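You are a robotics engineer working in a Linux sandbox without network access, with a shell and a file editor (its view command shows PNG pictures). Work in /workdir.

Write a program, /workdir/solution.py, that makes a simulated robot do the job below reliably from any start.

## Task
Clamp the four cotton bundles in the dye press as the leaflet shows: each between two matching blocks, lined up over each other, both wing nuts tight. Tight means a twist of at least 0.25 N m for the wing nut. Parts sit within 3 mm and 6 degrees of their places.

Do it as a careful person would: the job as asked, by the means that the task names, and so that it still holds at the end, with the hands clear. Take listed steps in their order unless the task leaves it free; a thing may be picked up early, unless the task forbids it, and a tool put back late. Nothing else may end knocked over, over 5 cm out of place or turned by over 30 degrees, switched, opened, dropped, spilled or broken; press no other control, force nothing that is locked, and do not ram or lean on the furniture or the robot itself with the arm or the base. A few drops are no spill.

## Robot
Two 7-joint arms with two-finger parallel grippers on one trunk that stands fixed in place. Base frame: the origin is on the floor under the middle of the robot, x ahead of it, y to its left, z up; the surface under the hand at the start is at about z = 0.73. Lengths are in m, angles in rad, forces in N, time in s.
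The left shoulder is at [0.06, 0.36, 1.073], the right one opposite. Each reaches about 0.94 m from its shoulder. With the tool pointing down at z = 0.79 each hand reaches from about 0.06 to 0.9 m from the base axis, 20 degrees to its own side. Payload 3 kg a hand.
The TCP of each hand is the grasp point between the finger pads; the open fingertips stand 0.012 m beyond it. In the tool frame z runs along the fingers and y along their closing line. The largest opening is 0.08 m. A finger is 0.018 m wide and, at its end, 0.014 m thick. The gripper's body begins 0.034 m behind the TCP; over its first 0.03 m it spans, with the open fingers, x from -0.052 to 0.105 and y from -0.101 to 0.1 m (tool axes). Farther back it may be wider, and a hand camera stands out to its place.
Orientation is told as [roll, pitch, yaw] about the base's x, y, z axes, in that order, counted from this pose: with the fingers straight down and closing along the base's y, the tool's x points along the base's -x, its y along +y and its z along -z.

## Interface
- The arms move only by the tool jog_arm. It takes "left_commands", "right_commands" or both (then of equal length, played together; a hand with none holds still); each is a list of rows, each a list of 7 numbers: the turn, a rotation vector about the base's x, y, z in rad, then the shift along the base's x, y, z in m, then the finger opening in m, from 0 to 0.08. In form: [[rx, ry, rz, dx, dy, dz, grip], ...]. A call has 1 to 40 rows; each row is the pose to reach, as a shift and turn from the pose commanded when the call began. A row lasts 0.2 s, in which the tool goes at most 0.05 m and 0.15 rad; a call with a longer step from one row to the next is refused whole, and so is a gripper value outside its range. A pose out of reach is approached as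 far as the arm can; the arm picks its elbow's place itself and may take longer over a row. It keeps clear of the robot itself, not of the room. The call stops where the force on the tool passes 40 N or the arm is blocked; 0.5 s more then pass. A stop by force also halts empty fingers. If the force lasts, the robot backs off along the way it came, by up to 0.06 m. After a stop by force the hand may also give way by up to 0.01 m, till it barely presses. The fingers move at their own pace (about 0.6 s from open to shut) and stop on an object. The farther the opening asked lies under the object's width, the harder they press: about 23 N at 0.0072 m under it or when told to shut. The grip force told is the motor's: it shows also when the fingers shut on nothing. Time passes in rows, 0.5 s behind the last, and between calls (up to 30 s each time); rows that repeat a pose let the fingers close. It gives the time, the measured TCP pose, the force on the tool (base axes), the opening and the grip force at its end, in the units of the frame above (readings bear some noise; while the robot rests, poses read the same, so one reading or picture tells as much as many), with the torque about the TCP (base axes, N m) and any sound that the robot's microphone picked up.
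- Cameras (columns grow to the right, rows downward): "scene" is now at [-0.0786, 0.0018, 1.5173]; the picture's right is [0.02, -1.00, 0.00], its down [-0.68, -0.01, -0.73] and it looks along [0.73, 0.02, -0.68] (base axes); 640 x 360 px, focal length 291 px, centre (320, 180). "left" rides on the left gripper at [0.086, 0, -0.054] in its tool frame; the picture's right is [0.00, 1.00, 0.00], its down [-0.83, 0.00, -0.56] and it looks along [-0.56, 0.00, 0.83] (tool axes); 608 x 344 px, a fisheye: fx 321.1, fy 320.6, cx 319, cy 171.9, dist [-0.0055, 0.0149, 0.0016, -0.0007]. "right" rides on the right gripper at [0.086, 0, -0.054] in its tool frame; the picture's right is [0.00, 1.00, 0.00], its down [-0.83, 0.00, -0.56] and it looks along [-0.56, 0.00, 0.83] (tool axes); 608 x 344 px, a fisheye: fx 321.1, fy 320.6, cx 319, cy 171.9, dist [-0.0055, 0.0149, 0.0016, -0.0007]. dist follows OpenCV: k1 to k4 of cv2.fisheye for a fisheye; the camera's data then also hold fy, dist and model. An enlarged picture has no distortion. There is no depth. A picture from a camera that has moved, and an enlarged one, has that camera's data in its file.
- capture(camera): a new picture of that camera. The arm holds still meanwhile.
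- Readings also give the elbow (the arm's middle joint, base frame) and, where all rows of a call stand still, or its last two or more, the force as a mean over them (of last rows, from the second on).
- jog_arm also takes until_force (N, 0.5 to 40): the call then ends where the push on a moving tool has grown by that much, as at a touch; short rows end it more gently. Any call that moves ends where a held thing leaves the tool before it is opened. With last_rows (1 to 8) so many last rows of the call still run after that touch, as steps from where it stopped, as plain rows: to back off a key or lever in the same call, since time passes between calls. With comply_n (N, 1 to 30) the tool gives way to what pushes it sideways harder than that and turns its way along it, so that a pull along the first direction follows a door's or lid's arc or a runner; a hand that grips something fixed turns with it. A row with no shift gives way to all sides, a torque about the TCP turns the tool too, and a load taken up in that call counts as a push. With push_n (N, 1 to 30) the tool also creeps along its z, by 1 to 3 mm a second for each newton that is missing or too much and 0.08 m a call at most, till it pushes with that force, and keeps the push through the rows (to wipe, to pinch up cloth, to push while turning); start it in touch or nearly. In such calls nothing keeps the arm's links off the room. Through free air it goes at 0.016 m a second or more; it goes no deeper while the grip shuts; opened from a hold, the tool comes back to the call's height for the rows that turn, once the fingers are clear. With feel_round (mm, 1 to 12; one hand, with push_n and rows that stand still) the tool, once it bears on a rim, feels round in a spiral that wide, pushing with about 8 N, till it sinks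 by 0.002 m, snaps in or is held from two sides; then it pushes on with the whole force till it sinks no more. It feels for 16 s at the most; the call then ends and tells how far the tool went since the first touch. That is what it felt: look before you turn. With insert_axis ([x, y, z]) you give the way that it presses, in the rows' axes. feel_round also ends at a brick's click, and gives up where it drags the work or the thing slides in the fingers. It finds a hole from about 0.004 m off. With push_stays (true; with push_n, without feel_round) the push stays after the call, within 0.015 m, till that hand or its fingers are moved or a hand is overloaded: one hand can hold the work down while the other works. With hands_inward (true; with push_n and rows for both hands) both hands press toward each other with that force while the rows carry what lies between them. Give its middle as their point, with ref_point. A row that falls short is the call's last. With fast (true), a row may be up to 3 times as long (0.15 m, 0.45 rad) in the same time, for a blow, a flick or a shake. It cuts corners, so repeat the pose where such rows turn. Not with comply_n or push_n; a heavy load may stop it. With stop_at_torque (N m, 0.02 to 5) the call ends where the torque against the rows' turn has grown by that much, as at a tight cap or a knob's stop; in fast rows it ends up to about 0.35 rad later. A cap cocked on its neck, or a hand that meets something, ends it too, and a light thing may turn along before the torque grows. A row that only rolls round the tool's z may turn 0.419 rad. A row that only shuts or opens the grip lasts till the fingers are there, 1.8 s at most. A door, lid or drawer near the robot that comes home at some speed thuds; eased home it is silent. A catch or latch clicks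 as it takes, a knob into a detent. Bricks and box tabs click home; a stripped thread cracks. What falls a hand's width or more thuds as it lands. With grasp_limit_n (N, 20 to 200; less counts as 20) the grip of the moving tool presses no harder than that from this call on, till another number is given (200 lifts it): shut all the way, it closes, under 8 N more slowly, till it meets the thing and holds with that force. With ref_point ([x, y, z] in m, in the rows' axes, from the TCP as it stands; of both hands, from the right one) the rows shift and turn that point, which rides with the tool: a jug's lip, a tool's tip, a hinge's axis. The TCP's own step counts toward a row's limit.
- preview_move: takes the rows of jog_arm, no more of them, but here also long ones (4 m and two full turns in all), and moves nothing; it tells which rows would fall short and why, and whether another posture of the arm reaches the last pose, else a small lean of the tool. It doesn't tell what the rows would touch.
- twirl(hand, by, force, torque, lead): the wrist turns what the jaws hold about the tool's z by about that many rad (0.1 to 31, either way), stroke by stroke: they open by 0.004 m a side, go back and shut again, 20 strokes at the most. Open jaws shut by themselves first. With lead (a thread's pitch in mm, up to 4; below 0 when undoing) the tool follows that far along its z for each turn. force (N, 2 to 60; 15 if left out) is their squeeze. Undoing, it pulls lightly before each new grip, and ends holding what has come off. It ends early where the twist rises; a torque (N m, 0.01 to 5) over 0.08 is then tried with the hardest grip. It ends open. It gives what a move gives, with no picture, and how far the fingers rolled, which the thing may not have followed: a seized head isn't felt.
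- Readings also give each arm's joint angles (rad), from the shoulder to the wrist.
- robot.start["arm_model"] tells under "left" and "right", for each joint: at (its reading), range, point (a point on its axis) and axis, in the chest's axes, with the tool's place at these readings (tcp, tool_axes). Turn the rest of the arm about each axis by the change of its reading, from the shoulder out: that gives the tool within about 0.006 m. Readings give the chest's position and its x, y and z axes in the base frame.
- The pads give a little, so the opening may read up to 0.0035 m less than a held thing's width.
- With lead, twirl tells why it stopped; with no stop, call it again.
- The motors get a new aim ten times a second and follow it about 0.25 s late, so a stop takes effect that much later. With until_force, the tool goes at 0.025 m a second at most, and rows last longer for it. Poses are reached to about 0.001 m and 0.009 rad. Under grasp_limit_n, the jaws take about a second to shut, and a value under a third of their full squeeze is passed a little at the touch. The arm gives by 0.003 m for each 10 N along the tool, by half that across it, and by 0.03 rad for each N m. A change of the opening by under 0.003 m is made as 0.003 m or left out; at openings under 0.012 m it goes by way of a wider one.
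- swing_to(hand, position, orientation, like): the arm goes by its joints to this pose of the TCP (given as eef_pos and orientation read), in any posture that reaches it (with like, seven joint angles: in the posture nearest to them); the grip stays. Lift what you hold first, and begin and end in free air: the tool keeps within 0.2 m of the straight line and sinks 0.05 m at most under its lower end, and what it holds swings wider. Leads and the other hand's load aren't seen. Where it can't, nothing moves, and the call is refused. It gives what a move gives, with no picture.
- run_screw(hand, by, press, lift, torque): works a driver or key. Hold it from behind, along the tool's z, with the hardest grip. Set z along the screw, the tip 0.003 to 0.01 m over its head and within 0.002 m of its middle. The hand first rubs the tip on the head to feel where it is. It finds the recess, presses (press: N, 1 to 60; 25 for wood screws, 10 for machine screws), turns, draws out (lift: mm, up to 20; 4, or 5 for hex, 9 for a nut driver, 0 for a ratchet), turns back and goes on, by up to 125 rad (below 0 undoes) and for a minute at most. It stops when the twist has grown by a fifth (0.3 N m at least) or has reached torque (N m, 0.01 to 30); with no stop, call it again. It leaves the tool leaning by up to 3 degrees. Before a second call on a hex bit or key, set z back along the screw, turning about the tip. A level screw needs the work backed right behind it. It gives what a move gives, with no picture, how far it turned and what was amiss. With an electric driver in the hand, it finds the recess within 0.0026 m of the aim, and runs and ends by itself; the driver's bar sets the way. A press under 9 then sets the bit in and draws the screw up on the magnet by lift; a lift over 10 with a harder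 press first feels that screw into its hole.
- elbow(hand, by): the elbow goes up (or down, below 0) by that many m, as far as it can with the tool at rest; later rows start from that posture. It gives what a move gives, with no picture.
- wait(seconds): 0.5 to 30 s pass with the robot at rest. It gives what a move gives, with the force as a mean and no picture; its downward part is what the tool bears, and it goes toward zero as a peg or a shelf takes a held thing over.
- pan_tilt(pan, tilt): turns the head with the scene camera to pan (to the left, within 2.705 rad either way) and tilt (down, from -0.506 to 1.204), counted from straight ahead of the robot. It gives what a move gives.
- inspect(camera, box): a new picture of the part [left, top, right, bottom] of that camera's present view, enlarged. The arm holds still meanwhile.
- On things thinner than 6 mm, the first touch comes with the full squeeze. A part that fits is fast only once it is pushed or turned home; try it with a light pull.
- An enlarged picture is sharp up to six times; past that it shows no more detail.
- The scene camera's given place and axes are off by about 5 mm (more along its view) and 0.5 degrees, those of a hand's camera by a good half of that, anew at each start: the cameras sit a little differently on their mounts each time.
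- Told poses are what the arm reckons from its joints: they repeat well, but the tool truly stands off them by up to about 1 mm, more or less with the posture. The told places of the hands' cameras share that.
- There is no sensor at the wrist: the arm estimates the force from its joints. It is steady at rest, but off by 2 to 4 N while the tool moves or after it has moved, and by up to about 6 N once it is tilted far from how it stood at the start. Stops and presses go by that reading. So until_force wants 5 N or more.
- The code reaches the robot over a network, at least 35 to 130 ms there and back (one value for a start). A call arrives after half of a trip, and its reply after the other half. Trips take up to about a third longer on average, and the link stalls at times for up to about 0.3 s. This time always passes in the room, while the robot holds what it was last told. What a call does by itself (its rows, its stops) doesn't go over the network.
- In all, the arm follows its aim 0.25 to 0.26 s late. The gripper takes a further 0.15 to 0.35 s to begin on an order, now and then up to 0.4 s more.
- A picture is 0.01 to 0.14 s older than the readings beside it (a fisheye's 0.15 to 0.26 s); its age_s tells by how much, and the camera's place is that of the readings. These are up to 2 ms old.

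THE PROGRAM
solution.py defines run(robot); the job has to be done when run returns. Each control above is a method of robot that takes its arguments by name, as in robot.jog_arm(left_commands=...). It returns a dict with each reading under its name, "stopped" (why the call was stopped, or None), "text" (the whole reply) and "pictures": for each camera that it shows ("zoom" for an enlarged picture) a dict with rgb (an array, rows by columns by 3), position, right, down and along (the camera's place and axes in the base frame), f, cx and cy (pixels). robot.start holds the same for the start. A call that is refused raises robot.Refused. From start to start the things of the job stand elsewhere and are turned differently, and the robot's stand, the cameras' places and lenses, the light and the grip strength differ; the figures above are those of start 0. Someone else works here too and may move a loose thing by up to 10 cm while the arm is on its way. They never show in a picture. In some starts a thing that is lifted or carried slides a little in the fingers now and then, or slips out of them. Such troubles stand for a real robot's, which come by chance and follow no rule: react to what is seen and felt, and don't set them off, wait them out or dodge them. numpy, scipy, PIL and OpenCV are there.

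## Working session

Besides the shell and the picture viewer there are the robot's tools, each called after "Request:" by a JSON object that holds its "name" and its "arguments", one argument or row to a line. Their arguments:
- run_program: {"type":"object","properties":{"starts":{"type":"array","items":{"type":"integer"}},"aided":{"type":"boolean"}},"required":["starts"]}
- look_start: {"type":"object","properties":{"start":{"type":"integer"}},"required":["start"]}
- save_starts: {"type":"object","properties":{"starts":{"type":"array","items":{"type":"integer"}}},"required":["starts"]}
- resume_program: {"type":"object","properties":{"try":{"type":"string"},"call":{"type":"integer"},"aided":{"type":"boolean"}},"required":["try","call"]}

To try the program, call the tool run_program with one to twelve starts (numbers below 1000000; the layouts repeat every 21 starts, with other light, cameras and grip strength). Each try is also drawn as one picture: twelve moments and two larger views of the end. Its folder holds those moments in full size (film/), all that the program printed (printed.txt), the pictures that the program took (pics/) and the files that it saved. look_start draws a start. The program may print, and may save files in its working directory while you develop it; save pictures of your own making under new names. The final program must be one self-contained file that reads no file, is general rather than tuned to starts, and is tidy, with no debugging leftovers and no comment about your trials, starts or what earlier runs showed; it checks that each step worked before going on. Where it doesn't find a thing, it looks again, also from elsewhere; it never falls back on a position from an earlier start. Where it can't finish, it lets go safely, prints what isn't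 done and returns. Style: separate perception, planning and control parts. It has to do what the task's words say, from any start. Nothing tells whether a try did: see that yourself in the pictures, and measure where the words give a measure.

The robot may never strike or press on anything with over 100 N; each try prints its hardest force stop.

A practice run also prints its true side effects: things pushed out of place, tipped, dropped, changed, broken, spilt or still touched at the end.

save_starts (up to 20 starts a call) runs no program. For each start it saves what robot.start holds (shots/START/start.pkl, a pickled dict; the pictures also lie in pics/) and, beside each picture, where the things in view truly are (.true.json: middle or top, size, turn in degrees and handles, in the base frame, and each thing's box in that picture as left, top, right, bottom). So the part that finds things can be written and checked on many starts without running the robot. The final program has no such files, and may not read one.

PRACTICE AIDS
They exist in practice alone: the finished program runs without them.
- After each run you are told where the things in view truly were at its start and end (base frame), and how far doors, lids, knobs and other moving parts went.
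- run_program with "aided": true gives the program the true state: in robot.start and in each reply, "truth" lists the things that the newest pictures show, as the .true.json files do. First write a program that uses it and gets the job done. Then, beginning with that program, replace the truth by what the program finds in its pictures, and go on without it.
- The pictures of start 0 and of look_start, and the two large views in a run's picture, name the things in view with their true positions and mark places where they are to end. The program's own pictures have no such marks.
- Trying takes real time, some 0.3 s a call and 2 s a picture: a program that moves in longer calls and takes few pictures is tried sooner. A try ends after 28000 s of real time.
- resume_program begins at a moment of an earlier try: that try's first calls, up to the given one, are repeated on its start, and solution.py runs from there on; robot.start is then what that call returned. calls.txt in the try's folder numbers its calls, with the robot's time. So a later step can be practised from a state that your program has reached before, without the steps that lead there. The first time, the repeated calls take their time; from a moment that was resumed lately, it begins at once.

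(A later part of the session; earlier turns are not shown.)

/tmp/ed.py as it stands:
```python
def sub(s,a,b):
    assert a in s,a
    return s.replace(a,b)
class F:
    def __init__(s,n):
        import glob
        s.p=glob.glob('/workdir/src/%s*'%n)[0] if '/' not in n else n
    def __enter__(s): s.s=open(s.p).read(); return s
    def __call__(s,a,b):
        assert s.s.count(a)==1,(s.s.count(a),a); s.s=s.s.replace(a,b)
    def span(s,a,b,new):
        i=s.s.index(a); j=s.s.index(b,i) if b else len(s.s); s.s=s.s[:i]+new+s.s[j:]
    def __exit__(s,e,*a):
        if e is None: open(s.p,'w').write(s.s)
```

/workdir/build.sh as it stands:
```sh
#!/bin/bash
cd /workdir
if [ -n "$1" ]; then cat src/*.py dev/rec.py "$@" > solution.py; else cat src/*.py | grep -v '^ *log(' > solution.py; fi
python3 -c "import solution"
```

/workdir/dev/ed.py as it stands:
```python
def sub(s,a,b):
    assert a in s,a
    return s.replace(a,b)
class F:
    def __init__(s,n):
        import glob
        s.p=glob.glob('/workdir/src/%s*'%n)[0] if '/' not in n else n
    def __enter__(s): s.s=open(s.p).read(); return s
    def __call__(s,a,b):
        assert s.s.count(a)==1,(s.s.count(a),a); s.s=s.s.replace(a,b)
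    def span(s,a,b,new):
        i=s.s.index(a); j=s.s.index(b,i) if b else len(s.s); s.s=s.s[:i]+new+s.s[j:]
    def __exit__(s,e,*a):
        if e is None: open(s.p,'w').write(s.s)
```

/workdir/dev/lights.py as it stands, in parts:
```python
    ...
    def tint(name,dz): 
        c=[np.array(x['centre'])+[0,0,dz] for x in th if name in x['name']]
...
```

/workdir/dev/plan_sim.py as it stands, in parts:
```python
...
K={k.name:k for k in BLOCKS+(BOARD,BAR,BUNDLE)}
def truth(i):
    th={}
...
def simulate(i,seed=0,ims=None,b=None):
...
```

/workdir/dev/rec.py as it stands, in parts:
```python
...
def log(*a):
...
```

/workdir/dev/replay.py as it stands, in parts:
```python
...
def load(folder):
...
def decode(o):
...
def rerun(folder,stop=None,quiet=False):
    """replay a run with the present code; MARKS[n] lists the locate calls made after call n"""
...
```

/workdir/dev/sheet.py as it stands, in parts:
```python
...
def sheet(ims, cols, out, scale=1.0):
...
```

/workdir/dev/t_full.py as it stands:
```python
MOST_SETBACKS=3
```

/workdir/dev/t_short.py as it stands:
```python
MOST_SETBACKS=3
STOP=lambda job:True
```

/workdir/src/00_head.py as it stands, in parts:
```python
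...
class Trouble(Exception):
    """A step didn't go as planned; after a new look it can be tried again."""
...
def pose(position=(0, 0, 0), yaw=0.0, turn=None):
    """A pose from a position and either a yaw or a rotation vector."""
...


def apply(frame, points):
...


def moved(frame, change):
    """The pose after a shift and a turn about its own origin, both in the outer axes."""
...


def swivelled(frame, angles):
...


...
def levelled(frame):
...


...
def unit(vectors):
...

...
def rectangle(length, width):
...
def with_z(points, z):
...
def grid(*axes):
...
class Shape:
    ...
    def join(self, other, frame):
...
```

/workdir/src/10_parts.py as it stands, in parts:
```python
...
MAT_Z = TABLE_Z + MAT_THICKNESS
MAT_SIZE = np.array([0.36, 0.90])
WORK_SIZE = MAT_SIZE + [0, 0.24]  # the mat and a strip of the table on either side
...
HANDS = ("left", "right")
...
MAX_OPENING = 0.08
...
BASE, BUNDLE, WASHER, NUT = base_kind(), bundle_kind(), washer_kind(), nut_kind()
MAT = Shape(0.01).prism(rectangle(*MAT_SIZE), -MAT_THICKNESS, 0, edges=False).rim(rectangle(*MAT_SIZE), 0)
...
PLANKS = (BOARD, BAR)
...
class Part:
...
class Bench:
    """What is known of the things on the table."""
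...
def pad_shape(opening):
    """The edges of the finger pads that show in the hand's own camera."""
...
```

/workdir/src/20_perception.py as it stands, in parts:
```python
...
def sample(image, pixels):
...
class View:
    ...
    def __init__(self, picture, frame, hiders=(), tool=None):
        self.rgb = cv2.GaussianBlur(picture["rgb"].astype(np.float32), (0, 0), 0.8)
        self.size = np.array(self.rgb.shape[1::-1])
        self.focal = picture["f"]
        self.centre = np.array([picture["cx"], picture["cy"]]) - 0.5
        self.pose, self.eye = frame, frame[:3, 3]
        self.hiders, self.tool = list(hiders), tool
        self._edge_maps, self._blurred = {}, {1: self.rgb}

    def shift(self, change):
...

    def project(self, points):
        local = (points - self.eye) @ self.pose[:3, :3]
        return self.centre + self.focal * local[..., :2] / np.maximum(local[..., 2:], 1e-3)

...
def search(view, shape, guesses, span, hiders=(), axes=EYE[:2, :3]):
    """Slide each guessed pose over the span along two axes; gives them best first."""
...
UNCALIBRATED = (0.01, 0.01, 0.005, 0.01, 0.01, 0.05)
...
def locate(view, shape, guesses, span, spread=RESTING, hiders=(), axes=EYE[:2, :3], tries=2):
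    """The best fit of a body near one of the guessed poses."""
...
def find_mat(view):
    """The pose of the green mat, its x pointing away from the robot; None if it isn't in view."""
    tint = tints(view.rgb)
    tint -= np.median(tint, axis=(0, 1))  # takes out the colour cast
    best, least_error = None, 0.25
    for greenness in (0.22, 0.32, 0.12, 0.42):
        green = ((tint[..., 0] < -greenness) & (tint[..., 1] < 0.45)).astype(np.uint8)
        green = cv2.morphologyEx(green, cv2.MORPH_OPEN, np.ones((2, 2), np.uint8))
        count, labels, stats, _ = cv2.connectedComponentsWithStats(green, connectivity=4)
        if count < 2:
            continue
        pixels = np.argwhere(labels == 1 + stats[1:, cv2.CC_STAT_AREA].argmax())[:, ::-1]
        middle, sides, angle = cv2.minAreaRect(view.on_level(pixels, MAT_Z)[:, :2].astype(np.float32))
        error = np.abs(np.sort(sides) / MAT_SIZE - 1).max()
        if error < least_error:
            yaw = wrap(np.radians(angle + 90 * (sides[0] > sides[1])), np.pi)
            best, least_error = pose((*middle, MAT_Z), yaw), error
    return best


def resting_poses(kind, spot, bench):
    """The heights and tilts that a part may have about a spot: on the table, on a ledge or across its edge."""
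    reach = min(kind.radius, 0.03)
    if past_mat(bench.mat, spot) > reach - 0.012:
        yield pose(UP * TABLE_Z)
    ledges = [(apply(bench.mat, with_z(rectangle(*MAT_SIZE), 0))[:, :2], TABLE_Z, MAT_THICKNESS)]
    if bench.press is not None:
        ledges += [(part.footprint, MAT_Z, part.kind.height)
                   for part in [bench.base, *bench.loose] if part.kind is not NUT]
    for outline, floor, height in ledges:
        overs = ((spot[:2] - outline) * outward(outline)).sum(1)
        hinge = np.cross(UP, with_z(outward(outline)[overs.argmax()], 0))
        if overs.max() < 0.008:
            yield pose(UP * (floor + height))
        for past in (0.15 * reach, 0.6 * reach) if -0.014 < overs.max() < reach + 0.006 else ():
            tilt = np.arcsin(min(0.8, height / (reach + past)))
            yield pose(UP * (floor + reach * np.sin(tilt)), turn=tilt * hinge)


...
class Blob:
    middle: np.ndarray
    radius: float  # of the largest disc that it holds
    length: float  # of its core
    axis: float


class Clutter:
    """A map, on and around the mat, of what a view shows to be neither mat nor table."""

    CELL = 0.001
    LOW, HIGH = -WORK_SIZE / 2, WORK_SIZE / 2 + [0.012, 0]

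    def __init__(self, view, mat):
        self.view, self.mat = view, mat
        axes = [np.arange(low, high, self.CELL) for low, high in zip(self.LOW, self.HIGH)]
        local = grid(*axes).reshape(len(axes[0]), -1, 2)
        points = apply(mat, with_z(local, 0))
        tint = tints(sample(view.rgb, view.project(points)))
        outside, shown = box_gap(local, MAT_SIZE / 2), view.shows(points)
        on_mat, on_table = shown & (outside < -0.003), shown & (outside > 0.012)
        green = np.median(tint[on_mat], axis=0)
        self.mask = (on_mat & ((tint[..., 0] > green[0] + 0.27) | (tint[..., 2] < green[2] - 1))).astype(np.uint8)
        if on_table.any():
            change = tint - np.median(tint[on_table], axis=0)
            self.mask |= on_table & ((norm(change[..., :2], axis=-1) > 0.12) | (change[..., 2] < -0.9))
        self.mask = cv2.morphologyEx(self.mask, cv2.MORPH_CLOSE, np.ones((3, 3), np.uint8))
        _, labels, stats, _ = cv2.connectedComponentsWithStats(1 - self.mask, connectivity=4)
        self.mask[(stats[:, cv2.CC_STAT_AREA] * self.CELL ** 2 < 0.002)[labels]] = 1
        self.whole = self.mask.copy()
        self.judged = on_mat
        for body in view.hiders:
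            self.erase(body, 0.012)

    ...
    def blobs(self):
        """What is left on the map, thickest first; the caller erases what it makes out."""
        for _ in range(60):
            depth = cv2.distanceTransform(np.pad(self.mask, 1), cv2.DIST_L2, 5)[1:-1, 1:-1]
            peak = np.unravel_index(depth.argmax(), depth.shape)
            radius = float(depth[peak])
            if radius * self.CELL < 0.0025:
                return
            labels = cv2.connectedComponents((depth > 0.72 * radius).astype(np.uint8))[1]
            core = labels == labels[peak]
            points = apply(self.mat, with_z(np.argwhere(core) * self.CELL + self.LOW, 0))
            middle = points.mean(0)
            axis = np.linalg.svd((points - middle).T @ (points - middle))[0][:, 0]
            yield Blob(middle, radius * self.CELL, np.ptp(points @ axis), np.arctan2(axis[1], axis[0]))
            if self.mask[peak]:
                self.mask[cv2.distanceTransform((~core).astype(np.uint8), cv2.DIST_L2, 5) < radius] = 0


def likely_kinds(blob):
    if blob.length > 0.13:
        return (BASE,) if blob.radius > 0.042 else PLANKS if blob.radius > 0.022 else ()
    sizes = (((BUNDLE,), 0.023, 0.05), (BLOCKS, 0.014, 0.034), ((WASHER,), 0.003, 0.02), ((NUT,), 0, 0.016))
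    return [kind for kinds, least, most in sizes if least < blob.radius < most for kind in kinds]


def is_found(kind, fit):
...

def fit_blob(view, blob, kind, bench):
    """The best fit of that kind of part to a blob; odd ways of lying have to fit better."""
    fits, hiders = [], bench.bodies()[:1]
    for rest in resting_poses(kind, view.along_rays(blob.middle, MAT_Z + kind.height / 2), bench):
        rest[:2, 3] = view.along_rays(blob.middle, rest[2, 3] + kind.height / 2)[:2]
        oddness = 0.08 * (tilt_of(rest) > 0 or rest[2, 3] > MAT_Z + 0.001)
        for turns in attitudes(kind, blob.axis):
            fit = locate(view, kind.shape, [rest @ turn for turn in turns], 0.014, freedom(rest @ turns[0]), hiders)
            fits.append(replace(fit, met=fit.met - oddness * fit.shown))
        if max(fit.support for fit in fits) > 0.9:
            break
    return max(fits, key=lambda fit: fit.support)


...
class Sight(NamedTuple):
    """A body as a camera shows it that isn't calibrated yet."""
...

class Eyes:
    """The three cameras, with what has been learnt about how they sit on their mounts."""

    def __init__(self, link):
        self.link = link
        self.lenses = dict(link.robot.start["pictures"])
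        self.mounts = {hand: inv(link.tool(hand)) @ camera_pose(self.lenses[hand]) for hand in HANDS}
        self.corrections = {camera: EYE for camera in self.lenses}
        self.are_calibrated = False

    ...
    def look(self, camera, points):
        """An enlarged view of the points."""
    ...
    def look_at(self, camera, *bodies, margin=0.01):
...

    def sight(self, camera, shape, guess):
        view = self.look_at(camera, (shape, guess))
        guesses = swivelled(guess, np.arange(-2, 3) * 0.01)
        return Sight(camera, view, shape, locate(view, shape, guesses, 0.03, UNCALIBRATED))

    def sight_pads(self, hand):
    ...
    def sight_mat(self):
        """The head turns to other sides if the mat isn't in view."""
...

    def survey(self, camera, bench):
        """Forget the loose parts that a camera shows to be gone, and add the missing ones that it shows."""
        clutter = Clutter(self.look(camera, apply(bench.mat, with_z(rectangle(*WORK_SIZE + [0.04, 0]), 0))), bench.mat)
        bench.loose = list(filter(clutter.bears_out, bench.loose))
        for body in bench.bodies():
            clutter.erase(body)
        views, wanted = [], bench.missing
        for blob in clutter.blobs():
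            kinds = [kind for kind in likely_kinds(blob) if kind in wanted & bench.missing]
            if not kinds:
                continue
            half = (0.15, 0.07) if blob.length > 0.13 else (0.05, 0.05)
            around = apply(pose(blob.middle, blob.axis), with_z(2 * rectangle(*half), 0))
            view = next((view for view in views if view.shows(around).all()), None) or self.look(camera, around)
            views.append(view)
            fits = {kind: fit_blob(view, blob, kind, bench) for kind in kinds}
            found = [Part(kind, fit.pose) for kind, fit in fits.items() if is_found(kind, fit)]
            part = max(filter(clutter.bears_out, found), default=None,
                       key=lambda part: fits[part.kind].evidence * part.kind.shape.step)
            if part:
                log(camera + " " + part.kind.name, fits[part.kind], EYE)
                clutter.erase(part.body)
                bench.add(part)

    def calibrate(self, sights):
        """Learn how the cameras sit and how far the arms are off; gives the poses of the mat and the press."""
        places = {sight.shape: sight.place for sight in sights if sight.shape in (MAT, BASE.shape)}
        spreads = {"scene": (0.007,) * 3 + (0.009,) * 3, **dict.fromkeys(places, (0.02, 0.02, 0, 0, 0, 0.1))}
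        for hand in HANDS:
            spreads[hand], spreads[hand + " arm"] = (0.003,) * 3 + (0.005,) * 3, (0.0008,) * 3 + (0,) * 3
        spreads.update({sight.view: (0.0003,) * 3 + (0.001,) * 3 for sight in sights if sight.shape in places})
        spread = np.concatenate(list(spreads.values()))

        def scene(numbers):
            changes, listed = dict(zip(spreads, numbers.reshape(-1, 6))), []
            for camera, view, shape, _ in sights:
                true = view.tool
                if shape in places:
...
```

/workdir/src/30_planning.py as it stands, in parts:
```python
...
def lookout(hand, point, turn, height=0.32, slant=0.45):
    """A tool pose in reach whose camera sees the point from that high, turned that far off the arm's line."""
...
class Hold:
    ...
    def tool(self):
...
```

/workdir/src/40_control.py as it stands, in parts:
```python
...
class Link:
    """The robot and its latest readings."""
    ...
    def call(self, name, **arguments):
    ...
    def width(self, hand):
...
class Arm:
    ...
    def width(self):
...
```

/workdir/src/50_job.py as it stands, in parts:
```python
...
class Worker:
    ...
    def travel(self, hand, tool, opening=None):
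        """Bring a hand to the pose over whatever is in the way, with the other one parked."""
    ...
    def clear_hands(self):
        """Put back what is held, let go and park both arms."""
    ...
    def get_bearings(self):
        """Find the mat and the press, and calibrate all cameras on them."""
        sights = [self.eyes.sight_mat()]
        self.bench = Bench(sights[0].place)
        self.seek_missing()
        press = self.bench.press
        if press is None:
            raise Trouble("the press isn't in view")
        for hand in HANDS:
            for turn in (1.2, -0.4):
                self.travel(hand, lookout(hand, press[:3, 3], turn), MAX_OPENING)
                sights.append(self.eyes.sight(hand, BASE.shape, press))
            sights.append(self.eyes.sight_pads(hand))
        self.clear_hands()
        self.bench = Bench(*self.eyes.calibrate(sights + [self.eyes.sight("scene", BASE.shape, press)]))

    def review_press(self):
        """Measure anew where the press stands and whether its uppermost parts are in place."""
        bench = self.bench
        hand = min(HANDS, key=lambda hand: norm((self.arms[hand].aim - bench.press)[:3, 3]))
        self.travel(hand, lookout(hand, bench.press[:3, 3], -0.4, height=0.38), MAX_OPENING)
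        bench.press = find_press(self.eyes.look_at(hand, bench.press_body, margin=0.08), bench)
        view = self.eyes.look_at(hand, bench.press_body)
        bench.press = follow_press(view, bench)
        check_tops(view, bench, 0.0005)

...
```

```bash
cd /workdir
cat > dev/calib_test.py <<'EOF'
"""calibration on recorded sights, with the told camera places pushed off"""
import sys,glob,re
sys.path.insert(0,'/workdir/dev')
from replay import *
np.set_printoptions(precision=0)
sup=[]
S.log=lambda *a:sup.append(a[1]) if a[0]=='calibration' else None
def cached(folder):
    import os
    p='/workdir/dev/calib_%s.pkl'%folder.split('start')[1]
    if not os.path.exists(p):
        start,L=load(folder); n=int(re.search(r'(\d+) calibration',open(folder+'/log.txt').read())[1])
        idx=[i for i in range(n) if L[i][0] in('inspect','capture')]; idx=idx[:2]+idx[-7:]; rd=dict(start); out=[]
        for i in range(n):
            rd.update(L[i][2])
            if i in idx: out.append(dict(rd))
        st=pickle.load(S.gzip.open(sorted(glob.glob(folder+'/state_*'),key=lambda s:(len(s),s))[0]))
        pickle.dump((start,out,st['press']),open(p,'wb'))
    return p
def trial(p,off):
    start,out,press=pickle.load(open(p,'rb')); cams=['scene']*2+['left']*3+['right']*3+['scene']
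    def tw(pic,c): return {**pic,'position':np.array(pic['position'])-off[c]*np.array(pic['along'])}
    class R:
        Refused=KeyError; k=0
        def __getattr__(s,name):
            def f(**kw):
                o=decode(out[s.k]); o['pictures']={n:tw(q,cams[s.k]) for n,q in o['pictures'].items()}; s.k+=1; return o
            return f
    r=R(); r.start={**start,'pictures':{c:tw(q,c) for c,q in start['pictures'].items()}}
    e=S.Eyes(S.Link(r)); press=S.moved(press,(0.006,-0.004,0,0,0,0.008)); sup.clear()
    try:
        sights=[e.sight_mat()]
        for h in S.HANDS: sights+=[e.sight(h,S.BASE.shape,press),e.sight(h,S.BASE.shape,press),e.sight_pads(h)]
        sights.append(e.sight('scene',S.BASE.shape,press)); e.calibrate(sights)
    except S.Trouble as t: return 'FAIL %s %s'%(t,sup)
    C=e.corrections
    return '%s %s L%+.1f R%+.1f'%(sup[0],C['scene'][:3,3]*1000-[0,0,off['scene']*1000],*[(C[h][2,3]-off[h])*1000 for h in S.HANDS])
if __name__=='__main__':
    for f in glob.glob('runs/*/rec.pkl'):
        if int(f[5:8])>=62: cached(f[:-8])
    for p in sorted(glob.glob('dev/calib_*.pkl')):
        for s,h in eval(sys.argv[1]): print(p[10:-4],s,h,trial(p,dict(scene=s/1000,left=h/1000,right=-h/1000)),flush=True)
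EOF
time python3 dev/calib_test.py '[(0,0)]'
```

```text
10 0 0 [60. 90. 97. 94. 95. 97. 99. 75.] [ -2. -10.   0.] L-3.1 R+0.8
42 0 0 [ 94.  95.  95.  98.  96.  96. 100.  97.] [-3.  4.  6.] L+3.0 R+6.0
45 0 0 [100.  97.  96.  98.  96.  98.  99.  97.] [  0. -12.   5.] L-0.8 R+2.6
48 0 0 [100.  89.  97.  96.  96.  98. 100.  98.] [7. 2. 5.] L+0.9 R-0.5
49 0 0 [ 97.  98.  98.  98.  97.  98. 100.  99.] [-5. -9.  0.] L+4.6 R+0.6
64 0 0 [99. 98. 97. 94. 97. 98. 99. 98.] [ -0. -12.  -1.] L-0.3 R+2.4
65 0 0 [100.  81.  99.  97.  95.  99. 100.  99.] [  4. -11.  -5.] L-4.6 R-2.8
67 0 0 [78. 96. 97. 96. 97. 97. 99. 98.] [5. 1. 7.] L+4.7 R-8.2
72 0 0 [ 96.  97.  95.  99.  99.  96. 100.  88.] [-1.  0.  9.] L-4.2 R-0.3
85 0 0 [100.  98.  98.  93.  93.  98. 100. 100.] [-1. -3.  2.] L-1.9 R+4.9
91 0 0 [100.  97.  96.  99.  98.  96.  99.  98.] [ 1.  2. -4.] L-4.6 R+2.0
real	0m12.033s
user	0m16.391s
sys	0m0.683s
```

```bash
cd /workdir && PYTHONPATH=dev python3 - <<'EOF'
from ed import F
with F('20') as f:
    f('''    def project(self, points):
        local = (points - self.eye)''','''    def repaint(self, rgb):
        self.rgb, self._edge_maps, self._blurred = rgb, {}, {1: rgb}

    def project(self, points):
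        local = (points - self.eye)''')
    f('''        self.rgb = cv2.GaussianBlur(picture["rgb"].astype(np.float32), (0, 0), 0.8)
''','''        self.repaint(cv2.GaussianBlur(picture["rgb"].astype(np.float32), (0, 0), 0.8))
''')
    f('''        self._edge_maps, self._blurred = {}, {1: self.rgb}
''','')
    f('''def resting_poses(kind, spot, bench):''','''def greenness(view, mat):
    """A grey picture of how much greener than the table things are: the mat's top has the only long edges in it."""
    around = apply(mat, MAT.points * [1.15, 1.05, 1])
    table = np.median(sample(view.rgb, view.project(around[None])), axis=(0, 1))
    return np.dstack([3 * np.maximum(0, view.rgb[..., 1] * table[0] / table[1] - view.rgb[..., 0])] * 3)


def resting_poses(kind, spot, bench):''')
    f('''    for greenness in (0.22, 0.32, 0.12, 0.42):
        green = ((tint[..., 0] < -greenness)''','''    for limit in (0.22, 0.32, 0.12, 0.42):
        green = ((tint[..., 0] < -limit)''')
    f.span('    def sight(self, camera, shape, guess):','    def survey(','''    def sight_press(self, camera, guess):
        return sight_of(camera, self.look_at(camera, (BASE.shape, guess), margin=0.02), BASE.shape, guess)

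    def sight_pads(self, hand):
        pads = pad_shape(self.link.width(hand))
        view = self.look(hand, apply(self.link.tool(hand), pads.points * 1.15))
        view.hiders = []
        guesses = at_depths(view, [view.tool], np.arange(-9, 10) * 0.0015)
        return Sight(hand, view, pads, locate(view, pads, guesses, 0.008, (0.004,) * 6, axes=view.pose[:3, :2].T))

    def sight_mat(self):
        """The head turns to other sides if the mat isn't in view."""
        for head in (None, (0, 0.75), (0.5, 0.75), (-0.5, 0.75), (0, 1.1), (0, 0.4)):
            if head:
                self.link.call("pan_tilt", pan=head[0], tilt=head[1])
            self.lenses["scene"] = self.link.call("capture", camera="scene")["pictures"]["scene"]
            rough = find_mat(self.view("scene", self.lenses["scene"]))
            if rough is None:
                continue
            view = self.look_at("scene", (MAT, rough), margin=0.03)
            view.repaint(greenness(view, rough))
            sight = sight_of("scene", view, MAT, rough)
            if sight.fit.support > 0.6:
                return sight
        raise Trouble("the mat with the parts isn't in view")

''')
    f('''class Eyes:
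''','''def at_depths(view, frames, depths):
    return [pose(depth * unit(frame[:3, 3] - view.eye)) @ frame for frame in frames for depth in depths]


def sight_of(camera, view, shape, guess):
    """Find a body that may seem a few percent nearer or farther than it is."""
    rough = locate(view, shape, swivelled(guess, np.arange(-2, 3) * 0.01), 0.03, UNCALIBRATED)
    depths = np.arange(-4, 5) * 0.01 * norm(guess[:3, 3] - view.eye)
    guesses = at_depths(view, [levelled(rough.pose)], depths)
    return Sight(camera, view, shape, locate(view, shape, guesses, 0.015, UNCALIBRATED, tries=3))


class Eyes:
''')
    f('''{"scene": (0.007,) * 3 + (0.009,) * 3,''','''{"scene": (0.005, 0.005, 0.015) + (0.009,) * 3,''')
    f('''(0.003,) * 3 + (0.005,) * 3, (0.0008,)''','''(0.003, 0.003) + (0.005,) * 4, (0.0008,)''')
with F('50') as f:
    f("self.eyes.sight(hand, BASE.shape, press)","self.eyes.sight_press(hand, press)")
    f('''self.eyes.sight("scene", BASE.shape, press)''','''self.eyes.sight_press("scene", press)''')
EOF
sed -i 's/e.sight(h,S.BASE.shape,press)/e.sight_press(h,press)/g; s/e.sight(.scene.,S.BASE.shape,press)/e.sight_press("scene",press)/' dev/calib_test.py
./build.sh dev/t_full.py; time python3 dev/calib_test.py '[(0,0),(18,6),(-28,-6)]'
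```

```text
10 0 0 [90. 89. 97. 94. 95. 97. 99. 98.] [ 1.  3. 22.] L-3.1 R+0.8
10 18 6 [90. 89. 97. 94. 95. 97. 99. 98.] [ 1.  3. 22.] L-3.1 R+0.8
10 -28 -6 [ 90.  90.  97.  94.  95.  97. 100.  98.] [ 1.  3. 22.] L-3.1 R+0.8
42 0 0 [ 96.  95.  95.  98.  96.  96. 100.  97.] [-3.  6.  4.] L+3.0 R+6.0
42 18 6 [96. 95. 95. 98. 96. 96. 91. 98.] [-2.  6.  4.] L+3.0 R+5.7
42 -28 -6 [ 96.  95.  95.  98.  96.  96. 100.  98.] [-3.  6.  4.] L+3.0 R+6.0
45 0 0 [100.  97.  96.  98.  96.  98.  99.  99.] [-0.  2.  4.] L-0.8 R+2.6
45 18 6 [100.  97.  96.  98.  95.  98.  99.  99.] [-0.  2.  4.] L-0.8 R+2.6
45 -28 -6 [100.  97.  96.  98.  96.  98.  99.  99.] [-0.  2.  4.] L-0.8 R+2.6
48 0 0 [100.  89.  97.  96.  96.  98. 100.  98.] [6. 4. 4.] L+0.9 R-0.5
48 18 6 [100.  89.  97.  96.  96.  98. 100.  98.] [6. 4. 4.] L+0.9 R-0.5
48 -28 -6 [100.  89.  97.  96.  96.  98. 100.  98.] [6. 4. 4.] L+0.9 R-0.5
49 0 0 [100.  98.  98.  98.  97.  98. 100.  99.] [-5.  6. -2.] L+4.6 R+0.6
49 18 6 [100.  98.  98.  98.  97.  98. 100.  98.] [-5.  6. -2.] L+4.6 R+0.6
49 -28 -6 [100.  98.  98.  98.  97.  98. 100.  99.] [-5.  6. -2.] L+4.6 R+0.6
64 0 0 [100.  98.  97.  94.  97.  98.  99.  99.] [-2.  2. -2.] L-0.3 R+2.4
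64 18 6 [100.  98.  97.  94.  97.  98.  99.  99.] [-2.  2. -2.] L-0.3 R+2.4
64 -28 -6 [100.  98.  97.  94.  97.  98.  99.  99.] [-2.  2. -2.] L-0.3 R+2.4
65 0 0 [100.  81.  99.  97.  95.  99. 100.  99.] [ 1.  3. -6.] L-4.6 R-2.8
65 18 6 [100.  81.  99.  97.  95.  99. 100.  99.] [ 1.  3. -6.] L-4.6 R-2.8
65 -28 -6 [100.  82.  99.  97.  96.  99. 100.  99.] [ 1.  3. -6.] L-4.6 R-2.8
67 0 0 [100.  96.  97.  96.  97.  97.  99.  98.] [4. 3. 8.] L+4.7 R-8.2
67 18 6 [100.  96.  97.  95.  97.  97. 100.  98.] [4. 3. 8.] L+4.7 R-8.2
67 -28 -6 [100.  96.  97.  96.  97.  97.  99.  98.] [4. 3. 8.] L+4.7 R-8.2
72 0 0 [ 96.  97.  95.  99.  99.  96. 100.  87.] [-1.  1.  9.] L-4.2 R-0.3
72 18 6 [ 96.  97.  95.  99.  99.  96. 100.  87.] [-1.  1.  9.] L-4.2 R-0.3
72 -28 -6 [ 96.  97.  95.  99.  99.  96. 100.  87.] [-1.  1.  9.] L-4.2 R-0.3
85 0 0 [100.  98.  98.  93.  92.  98. 100. 100.] [-1. -2.  1.] L-1.9 R+4.9
85 18 6 [100.  98.  98.  93.  93.  98. 100. 100.] [-1. -2.  1.] L-1.9 R+4.9
85 -28 -6 [100.  98.  98.  93.  93.  98. 100. 100.] [-1. -2.  1.] L-1.9 R+4.9
91 0 0 [100.  98.  96.  99.  98.  96.  99.  98.] [ 1.  3. -5.] L-4.6 R+2.0
91 18 6 [100.  97.  96.  99.  98.  96.  99.  98.] [ 1.  3. -5.] L-4.6 R+2.0
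91 -28 -6 [100.  97.  96.  99.  98.  96.  99.  98.] [ 1.  3. -5.] L-4.6 R+2.0
real	0m53.638s
user	1m8.162s
sys	0m0.659s
```

Request:
{"name": "save_starts", "arguments": {
  "starts": [10,11,12,13]
}}

```text
shots/10: start.pkl, pics/000_scene.true.json, pics/000_right.true.json, pics/000_left.true.json
shots/11: start.pkl, pics/000_scene.true.json, pics/000_right.true.json, pics/000_left.true.json
shots/12: start.pkl, pics/000_scene.true.json, pics/000_right.true.json, pics/000_left.true.json
shots/13: start.pkl, pics/000_scene.true.json, pics/000_right.true.json, pics/000_left.true.json
```

```bash
cd /workdir; python3 - <<'EOF'
import glob,re,collections
D=collections.defaultdict(list)
for p in sorted(glob.glob('/workdir/runs/0[3-6]*/log.txt')):
    if int(p.split('/')[3][:3]) in range(35,65):
        for m in re.finditer(r'\n\d+ (scene|left|right) ([a-z ]+) (\d\.\d+)/(\d+)',open(p).read()): D[m[2]].append((float(m[3]),int(m[4]),m[1][0],p.split('/')[3].replace('start','')))
for k,v in D.items(): print(k,len(v),' '.join('%.2f/%d%s:%s'%x for x in sorted(v)[:7]),'| fewest',sorted(x[1] for x in v)[:4])
EOF
```

```text
clamp bar 41 0.83/357s:035_9 0.85/357s:062_45 0.86/357s:044_45 0.94/357s:044_43 0.95/357s:044_47 0.95/357s:062_49 0.96/357s:062_64 | fewest [333, 333, 333, 349]
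middle board 43 0.77/446s:035_9 0.80/446s:035_9 0.91/446s:044_47 0.94/446s:062_45 0.95/446s:035_23 0.95/446s:035_29 0.95/446s:036_5 | fewest [446, 446, 446, 446]
cotton bundle 118 0.83/130s:035_9 0.84/130s:044_46 0.85/128s:063_91 0.85/130s:035_29 0.85/130s:035_6 0.85/130s:035_9 0.87/130s:035_29 | fewest [128, 128, 128, 128]
square block 60 0.99/90s:035_9 0.99/90s:035_9 1.00/90l:035_1 1.00/90s:035_1 1.00/90s:035_1 1.00/90s:035_23 1.00/90s:035_23 | fewest [90, 90, 90, 90]
hexagon block 61 0.99/86s:044_43 0.99/86s:044_47 1.00/86s:035_1 1.00/86s:035_1 1.00/86s:035_23 1.00/86s:035_23 1.00/86s:035_29 | fewest [86, 86, 86, 86]
round block 60 0.92/62s:036_5 0.95/62s:044_47 0.95/62s:062_65 0.95/62s:062_72 0.97/62s:035_23 0.97/62s:035_23 0.97/62s:035_9 | fewest [48, 62, 62, 62]
triangle block 65 0.88/83s:035_4 0.88/83s:036_4 0.88/83s:063_91 0.89/83s:035_3 0.92/83s:035_29 0.92/83s:044_46 0.92/83s:062_65 | fewest [83, 83, 83, 83]
washer 66 0.90/86s:044_46 0.91/81s:062_67 0.92/86s:035_4 0.92/86s:036_4 0.94/90s:035_29 0.94/90s:036_5 0.94/90s:062_64 | fewest [81, 86, 86, 86]
wing nut 80 0.68/72l:035_23 0.74/159s:063_85 0.76/157s:063_91 0.76/158s:035_1 0.76/159s:035_1 0.79/161s:044_43 0.80/159s:035_29 | fewest [72, 99, 107, 131]
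press base 6 0.68/494r:062_42 0.79/504l:035_9 0.80/494r:044_42 0.80/532l:062_67 0.84/524l:044_43 0.99/536r:062_64 | fewest [494, 494, 504, 524]
```

```bash
cd /workdir && PYTHONPATH=dev python3 - <<'EOF'
from ed import F
with F('20') as f:
    f("swivelled(guess, np.arange(-2, 3) * 0.01), 0.03, UNCALIBRATED)","swivelled(guess, np.arange(-2, 3) * 0.01), 0.04, UNCALIBRATED)")
    f('''def fit_blob(view, blob, kind, bench):''','''def is_evident(kind, fit):
    """Whether a fit is good enough for a part that could have been anywhere."""
    least = {BASE: 0.65, BUNDLE: 0.68, NUT: 0.72, WASHER: 0.8}.get(kind, 0.75)
    return fit.support > least and fit.shown > (70 if kind is NUT else 35)


def fit_blob(view, blob, kind, bench):''')
    f("for kind, fit in fits.items() if is_found(kind, fit)]","for kind, fit in fits.items() if is_evident(kind, fit)]")
    f("WORK_SIZE / 2 + [0.012, 0]","WORK_SIZE / 2 + [0.08, 0]")
    f('''            self.mask |= on_table & ((norm(change[..., :2], axis=-1) > 0.12) | (change[..., 2] < -0.9))
''','''            self.mask |= on_table & ((norm(change[..., :2], axis=-1) > 0.12) | (change[..., 2] < -0.9))
        self.mask |= ~(on_mat | on_table) & cv2.morphologyEx(self.mask, cv2.MORPH_CLOSE, np.ones((19, 19), np.uint8))
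''')
    f('''        clutter = Clutter(self.look(camera, apply(bench.mat, with_z(rectangle(*WORK_SIZE + [0.04, 0]), 0))), bench.mat)
''','''        corners = with_z(grid(*np.c_[Clutter.LOW - [0.02, 0], Clutter.HIGH]), 0)
        clutter = Clutter(self.look(camera, apply(bench.mat, corners)), bench.mat)
''')
    f('''def likely_kinds(blob):
    if blob.length > 0.13:
        return (BASE,) if blob.radius > 0.042 else PLANKS if blob.radius > 0.022 else ()
''','''def likely_kinds(blob):
    """Behind the mat only planks are sought: the leaflet there is full of small pictures of parts."""
    if blob.length > 0.13:
        return (BASE,) if blob.radius > 0.042 else PLANKS if blob.radius > 0.022 else ()
    if blob.is_behind:
        return ()
''')
    f('''    axis: float

''','''    axis: float
    is_behind: bool  # the mat

''')
    f('''            yield Blob(middle, radius * self.CELL, np.ptp(points @ axis), np.arctan2(axis[1], axis[0]))
''','''            is_behind = apply(inv(self.mat), middle)[0] > MAT_SIZE[0] / 2 + 0.012
            yield Blob(middle, radius * self.CELL, np.ptp(points @ axis), np.arctan2(axis[1], axis[0]), is_behind)
''')
with F('50') as f:
    f.span('        press = self.bench.press\n        if press is None:','    def review_press','''        if self.bench.press is None:
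            raise Trouble("the press isn't in view")
        self.clear_hands()
        either_way = [self.eyes.sight_press("scene", guess) for guess in swivelled(self.bench.press, (0, np.pi))]
        sights.append(max(either_way, key=lambda sight: sight.fit.support))
        press = sights[-1].place
        for hand in HANDS:
            for turn in (1.2, -0.4):
                self.travel(hand, lookout(hand, press[:3, 3], turn), MAX_OPENING)
                sights.append(self.eyes.sight_press(hand, press))
            sights.append(self.eyes.sight_pads(hand))
        self.bench = Bench(*self.eyes.calibrate(sights))

''')
EOF
./build.sh dev/t_short.py
cat > /tmp/d.py <<'EOF'
import sys
sys.path.insert(0,'/workdir/dev')
from plan_sim import *
import plan_sim, solution as S
th=truth(10); P=lambda t:pose((*t['centre'][:2],MAT_Z),np.radians(t['yaw']))
loose=[Part(K[t['name']],P(t)) for t in th if t['name'] in K]+[Part(k,pose((x,y,MAT_Z),np.pi/2)) for k,x,y in ((WASHER,.589,.038),(WASHER,.591,-.158),(NUT,.645,-.117),(NUT,.645,-.197))]
b=Bench(pose((0.749,-0.083,MAT_Z)),P(th[0]),[],loose); ims=[]
simulate(10,0,ims,b); sheet(ims,2,'/tmp/s.png')
EOF
python3 /tmp/d.py
```

```text
10 [ 0.791 -0.106] 84 n 27 t 5/18 (l:tri) (l:rou) (r:win) WALK(0.740,-0.030,90) R L R R (l:tri) R L DRAG-mid29 L R L R R (l:rou) R L DRAG-cla122 R R L R (r:win) L
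```

Request:
{"name": "run_program", "arguments": {
  "starts": [10]
}}

```text
start 10: the program ran to its end; ended at 58 s after 45 calls; force stops 0; side effects: none; picture: runs/067_start10/film.png
truly, at the start (base frame, m): press base middle [0.791, -0.106, 0.817], turned 84.0 degrees; middle board middle [0.844, 0.217, 0.745], turned -90.0 degrees; clamp bar middle [0.922, -0.439, 0.746], turned 87.0 degrees; triangle block middle [0.658, 0.166, 0.746], turned -90.0 degrees; triangle block middle [0.748, 0.086, 0.746], turned -120.0 degrees; cotton bundle middle [0.65, -0.323, 0.748], turned -96.0 degrees; hexagon block middle [0.744, 0.322, 0.746], turned -65.0 degrees; hexagon block middle [0.654, 0.244, 0.746], turned -95.0 degrees; cotton bundle middle [0.651, -0.423, 0.748], turned -92.0 degrees; round block middle [0.744, 0.166, 0.746], turned -40.0 degrees; round block middle [0.655, 0.088, 0.746], turned -70.0 degrees; cotton bundle middle [0.745, -0.323, 0.748], turned -88.0 degrees; square block middle [0.654, 0.322, 0.746], turned -15.0 degrees; square block middle [0.744, 0.244, 0.746], turned -45.0 degrees; cotton bundle middle [0.746, -0.423, 0.748], turned -84.0 degrees; thick washer middle [0.589, 0.038, 0.743], turned 81.0 degrees
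truly, at the end (base frame, m): press base middle [0.791, -0.106, 0.817], turned 84.0 degrees; middle board middle [0.844, 0.217, 0.745], turned -90.0 degrees; clamp bar middle [0.922, -0.439, 0.746], turned 87.0 degrees; triangle block middle [0.658, 0.166, 0.746], turned -90.0 degrees; triangle block middle [0.748, 0.086, 0.746], turned -120.0 degrees; cotton bundle middle [0.65, -0.323, 0.748], turned -96.0 degrees; hexagon block middle [0.744, 0.322, 0.746], turned -65.0 degrees; hexagon block middle [0.654, 0.244, 0.746], turned -95.0 degrees; cotton bundle middle [0.651, -0.423, 0.748], turned -92.0 degrees; round block middle [0.744, 0.166, 0.746], turned -40.0 degrees; round block middle [0.655, 0.088, 0.746], turned -70.0 degrees; cotton bundle middle [0.745, -0.323, 0.748], turned -88.0 degrees; square block middle [0.654, 0.322, 0.746], turned -15.0 degrees; square block middle [0.744, 0.244, 0.746], turned -45.0 degrees; cotton bundle middle [0.746, -0.423, 0.748], turned -84.0 degrees; thick washer middle [0.589, 0.038, 0.743], turned 81.0 degrees
halted at 0
cpu 7
```

```bash
cd /workdir && cut -c1-150 runs/067_start10/log.txt; cat > /tmp/d.py <<'EOF'
import sys
sys.path.insert(0,'/workdir/dev')
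from replay import *
CL=[]; oi=S.Clutter.__init__
def ni(s,*a): oi(s,*a); CL.append(s)
S.Clutter.__init__=ni
R=rerun('runs/067_start10',quiet=True)
sheet([cv2.cvtColor(c.whole[::-1,::-1]*255,cv2.COLOR_GRAY2BGR) for c in CL],2,'/tmp/s.png',0.5)
print([ (i+1,k.get('camera')) for i,(n,k,o) in enumerate(R.log) if n=='inspect'])
EOF
python3 /tmp/d.py
```

```text
8 missing ['press base']
12 right press base 0.95/522 [791.3 -106.1 739.0] [0.0 -0.0 83.6]
32 calibration [89.7 97.8 94.4 95.6 89.8 95.9 96.3 100.0]
36 scene clamp bar 0.99/357 [922.5 -439.4 739.0] [-0.0 0.0 -92.7]
37 scene middle board 0.94/446 [844.9 218.5 739.0] [-0.0 -0.0 -89.9]
38 scene cotton bundle 0.98/128 [746.0 -422.1 739.0] [0.0 0.0 6.0]
39 scene cotton bundle 0.98/128 [650.6 -422.1 739.0] [0.0 0.0 -2.0]
39 scene cotton bundle 0.98/128 [745.9 -321.8 739.0] [-0.0 0.0 2.1]
39 scene cotton bundle 0.96/128 [650.5 -321.9 739.0] [0.0 0.0 84.1]
40 scene hexagon block 1.00/86 [744.5 323.2 739.0] [-0.0 0.0 -5.0]
41 scene square block 1.00/90 [654.3 323.0 739.0] [0.0 0.0 75.2]
41 scene square block 1.00/90 [744.7 245.2 739.0] [-0.0 0.0 45.0]
42 scene round block 0.98/62 [744.8 167.3 739.0] [-0.0 0.0 0.0]
43 scene round block 0.94/62 [654.8 88.9 739.0] [-0.0 0.0 0.0]
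43 scene hexagon block 1.00/86 [654.4 244.8 739.0] [-0.0 0.0 25.3]
43 scene triangle block 1.00/83 [654.6 166.9 739.0] [0.0 0.0 30.3]
43 scene triangle block 0.86/83 [744.9 89.5 739.0] [0.0 0.0 1.7]
44 scene washer 0.97/89 [591.0 -158.7 739.0] [-0.0 -0.0 0.0]
45 scene washer 0.97/89 [588.7 38.5 739.0] [-0.0 -0.0 0.0]
45 scene wing nut 0.91/161 [645.1 -197.6 739.0] [-0.0 -0.0 90.3]
45 scene wing nut 0.92/161 [644.9 -117.5 739.0] [-0.0 -0.0 90.3]
END End('end of log') 45
[(6, 'scene'), (7, 'scene'), (8, 'scene'), (11, 'right'), (12, 'right'), (15, 'scene'), (16, 'scene'), (19, 'left'), (22, 'left'), (23, 'left'), (28, 'right'), (31, 'right'), (32, 'right'), (35, 'scene'), (36, 'scene'), (37, 'scene'), (38, 'scene'), (39, 'scene'), (40, 'scene'), (41, 'scene'), (42, 'scene'), (43, 'scene'), (44, 'scene'), (45, 'scene')]
```

View /tmp/s.png

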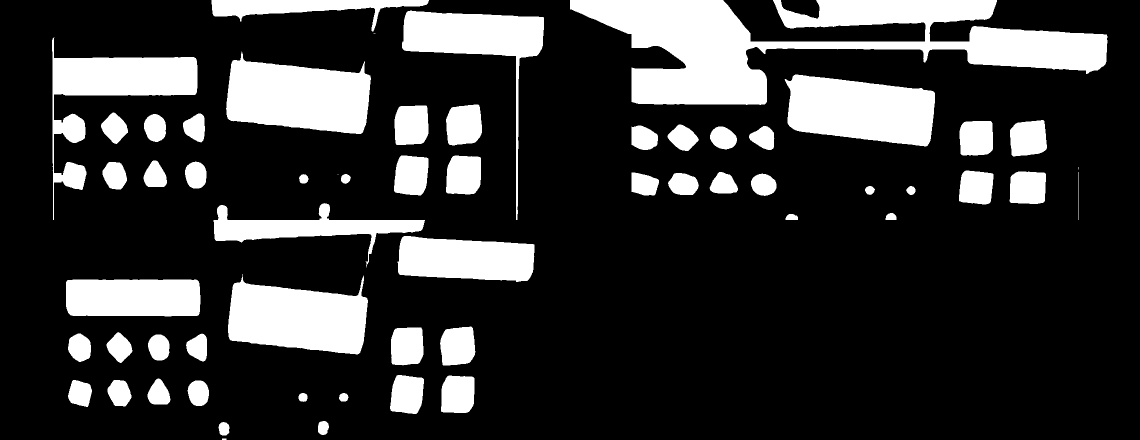

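```bash
cd /workdir; ./build.sh dev/t_full.py
```

```text
(no output)
```

Request:
{"name": "run_program", "arguments": {
  "starts": [31,93]
}}

```text
start 31: the program ran to its end; ended at 1210 s after 768 calls; force stops 0; side effects: none; picture: runs/068_start31/film.png
truly, at the start (base frame, m): press base middle [0.791, -0.106, 0.817], turned 84.0 degrees; middle board middle [0.844, 0.217, 0.745], turned -90.0 degrees; clamp bar middle [0.922, -0.44, 0.746], turned 87.0 degrees; triangle block middle [0.658, 0.166, 0.746], turned -90.0 degrees; triangle block middle [0.748, 0.086, 0.746], turned -120.0 degrees; cotton bundle middle [0.65, -0.323, 0.748], turned -96.0 degrees; hexagon block middle [0.744, 0.322, 0.746], turned -65.0 degrees; hexagon block middle [0.654, 0.244, 0.746], turned -95.0 degrees; cotton bundle middle [0.65, -0.423, 0.748], turned -92.0 degrees; round block middle [0.745, 0.166, 0.746], turned -40.0 degrees; round block middle [0.655, 0.088, 0.746], turned -70.0 degrees; cotton bundle middle [0.745, -0.323, 0.748], turned -88.0 degrees; square block middle [0.654, 0.322, 0.746], turned -15.0 degrees; square block middle [0.744, 0.244, 0.746], turned -45.0 degrees; cotton bundle middle [0.745, -0.423, 0.748], turned -84.0 degrees; thick washer middle [0.589, 0.038, 0.743], turned 81.0 degrees
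truly, at the end (base frame, m): press base middle [0.747, -0.027, 0.817], turned 93.0 degrees; middle board middle [0.747, -0.026, 0.813], turned 92.0 degrees; clamp bar middle [0.746, -0.026, 0.868], turned 92.0 degrees; triangle block middle [0.751, -0.071, 0.8], turned -147.0 degrees; triangle block middle [0.751, -0.072, 0.767], turned -149.0 degrees; cotton bundle middle [0.745, 0.016, 0.784], turned -88.0 degrees; hexagon block middle [0.746, 0.015, 0.8], turned -29.0 degrees; hexagon block middle [0.745, 0.015, 0.767], turned -88.0 degrees; cotton bundle middle [0.745, 0.016, 0.838], turned -88.0 degrees; round block middle [0.748, -0.067, 0.855], turned -37.0 degrees; round block middle [0.749, -0.068, 0.822], turned -23.0 degrees; cotton bundle middle [0.749, -0.068, 0.784], turned -87.0 degrees; square block middle [0.746, 0.016, 0.822], turned 2.0 degrees; square block middle [0.744, 0.017, 0.854], turned 3.0 degrees; cotton bundle middle [0.749, -0.068, 0.838], turned -88.0 degrees; thick washer middle [0.742, 0.081, 0.879], turned 85.0 degrees
Looking again: what the cotton bundle is to lie on has been moved
UNDONE [] 18
cpu 41

start 93: the program ran to its end; ended at 1137 s after 701 calls; force stops 0; side effects: none; picture: runs/068_start93/film.png
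truly, at the start (base frame, m): press base middle [0.79, 0.024, 0.817], turned 174.0 degrees; middle board middle [0.827, 0.294, 0.745], turned -89.0 degrees; clamp bar middle [0.838, -0.306, 0.746], turned -89.0 degrees; triangle block middle [0.642, 0.24, 0.746], turned -89.0 degrees; triangle block middle [0.733, 0.161, 0.746], turned -119.0 degrees; cotton bundle middle [0.642, -0.249, 0.748], turned -95.0 degrees; hexagon block middle [0.726, 0.397, 0.746], turned -64.0 degrees; hexagon block middle [0.637, 0.318, 0.746], turned -94.0 degrees; cotton bundle middle [0.644, -0.349, 0.748], turned -91.0 degrees; round block middle [0.728, 0.241, 0.746], turned -39.0 degrees; round block middle [0.64, 0.162, 0.746], turned -69.0 degrees; cotton bundle middle [0.737, -0.248, 0.748], turned -87.0 degrees; square block middle [0.636, 0.396, 0.746], turned -14.0 degrees; square block middle [0.727, 0.319, 0.746], turned -44.0 degrees; cotton bundle middle [0.739, -0.348, 0.748], turned -83.0 degrees; thick washer middle [0.69, -0.085, 0.743], turned -38.0 degrees
truly, at the end (base frame, m): press base middle [0.719, -0.029, 0.817], turned -86.0 degrees; middle board middle [0.72, -0.029, 0.813], turned -86.0 degrees; clamp bar middle [0.719, -0.028, 0.869], turned -86.0 degrees; triangle block middle [0.72, 0.013, 0.767], turned -86.0 degrees; triangle block middle [0.714, 0.016, 0.8], turned 34.0 degrees; cotton bundle middle [0.716, 0.013, 0.784], turned -86.0 degrees; hexagon block middle [0.723, -0.07, 0.8], turned -85.0 degrees; hexagon block middle [0.722, -0.071, 0.767], turned -87.0 degrees; cotton bundle middle [0.722, -0.071, 0.838], turned -85.0 degrees; round block middle [0.716, 0.013, 0.855], turned -34.0 degrees; round block middle [0.716, 0.013,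 0.822], turned -65.0 degrees; cotton bundle middle [0.716, 0.013, 0.838], turned -86.0 degrees; square block middle [0.723, -0.071, 0.854], turned 5.0 degrees; square block middle [0.723, -0.07, 0.822], turned -86.0 degrees; cotton bundle middle [0.723, -0.071, 0.784], turned -86.0 degrees; thick washer middle [0.711, 0.079, 0.88], turned -34.0 degrees
Looking again: stopped in row 6 (left hand): the held thing left the tool; the commanded pose is now the measured one
Looking again: the cotton bundle isn't where it was expected
Looking again: the press isn't where it was
Looking again: the press isn't where it was
Looking again: the press isn't where it was
Looking again: the press isn't where it was
UNDONE ['tightening the wing nuts'] 18
cpu 44
```

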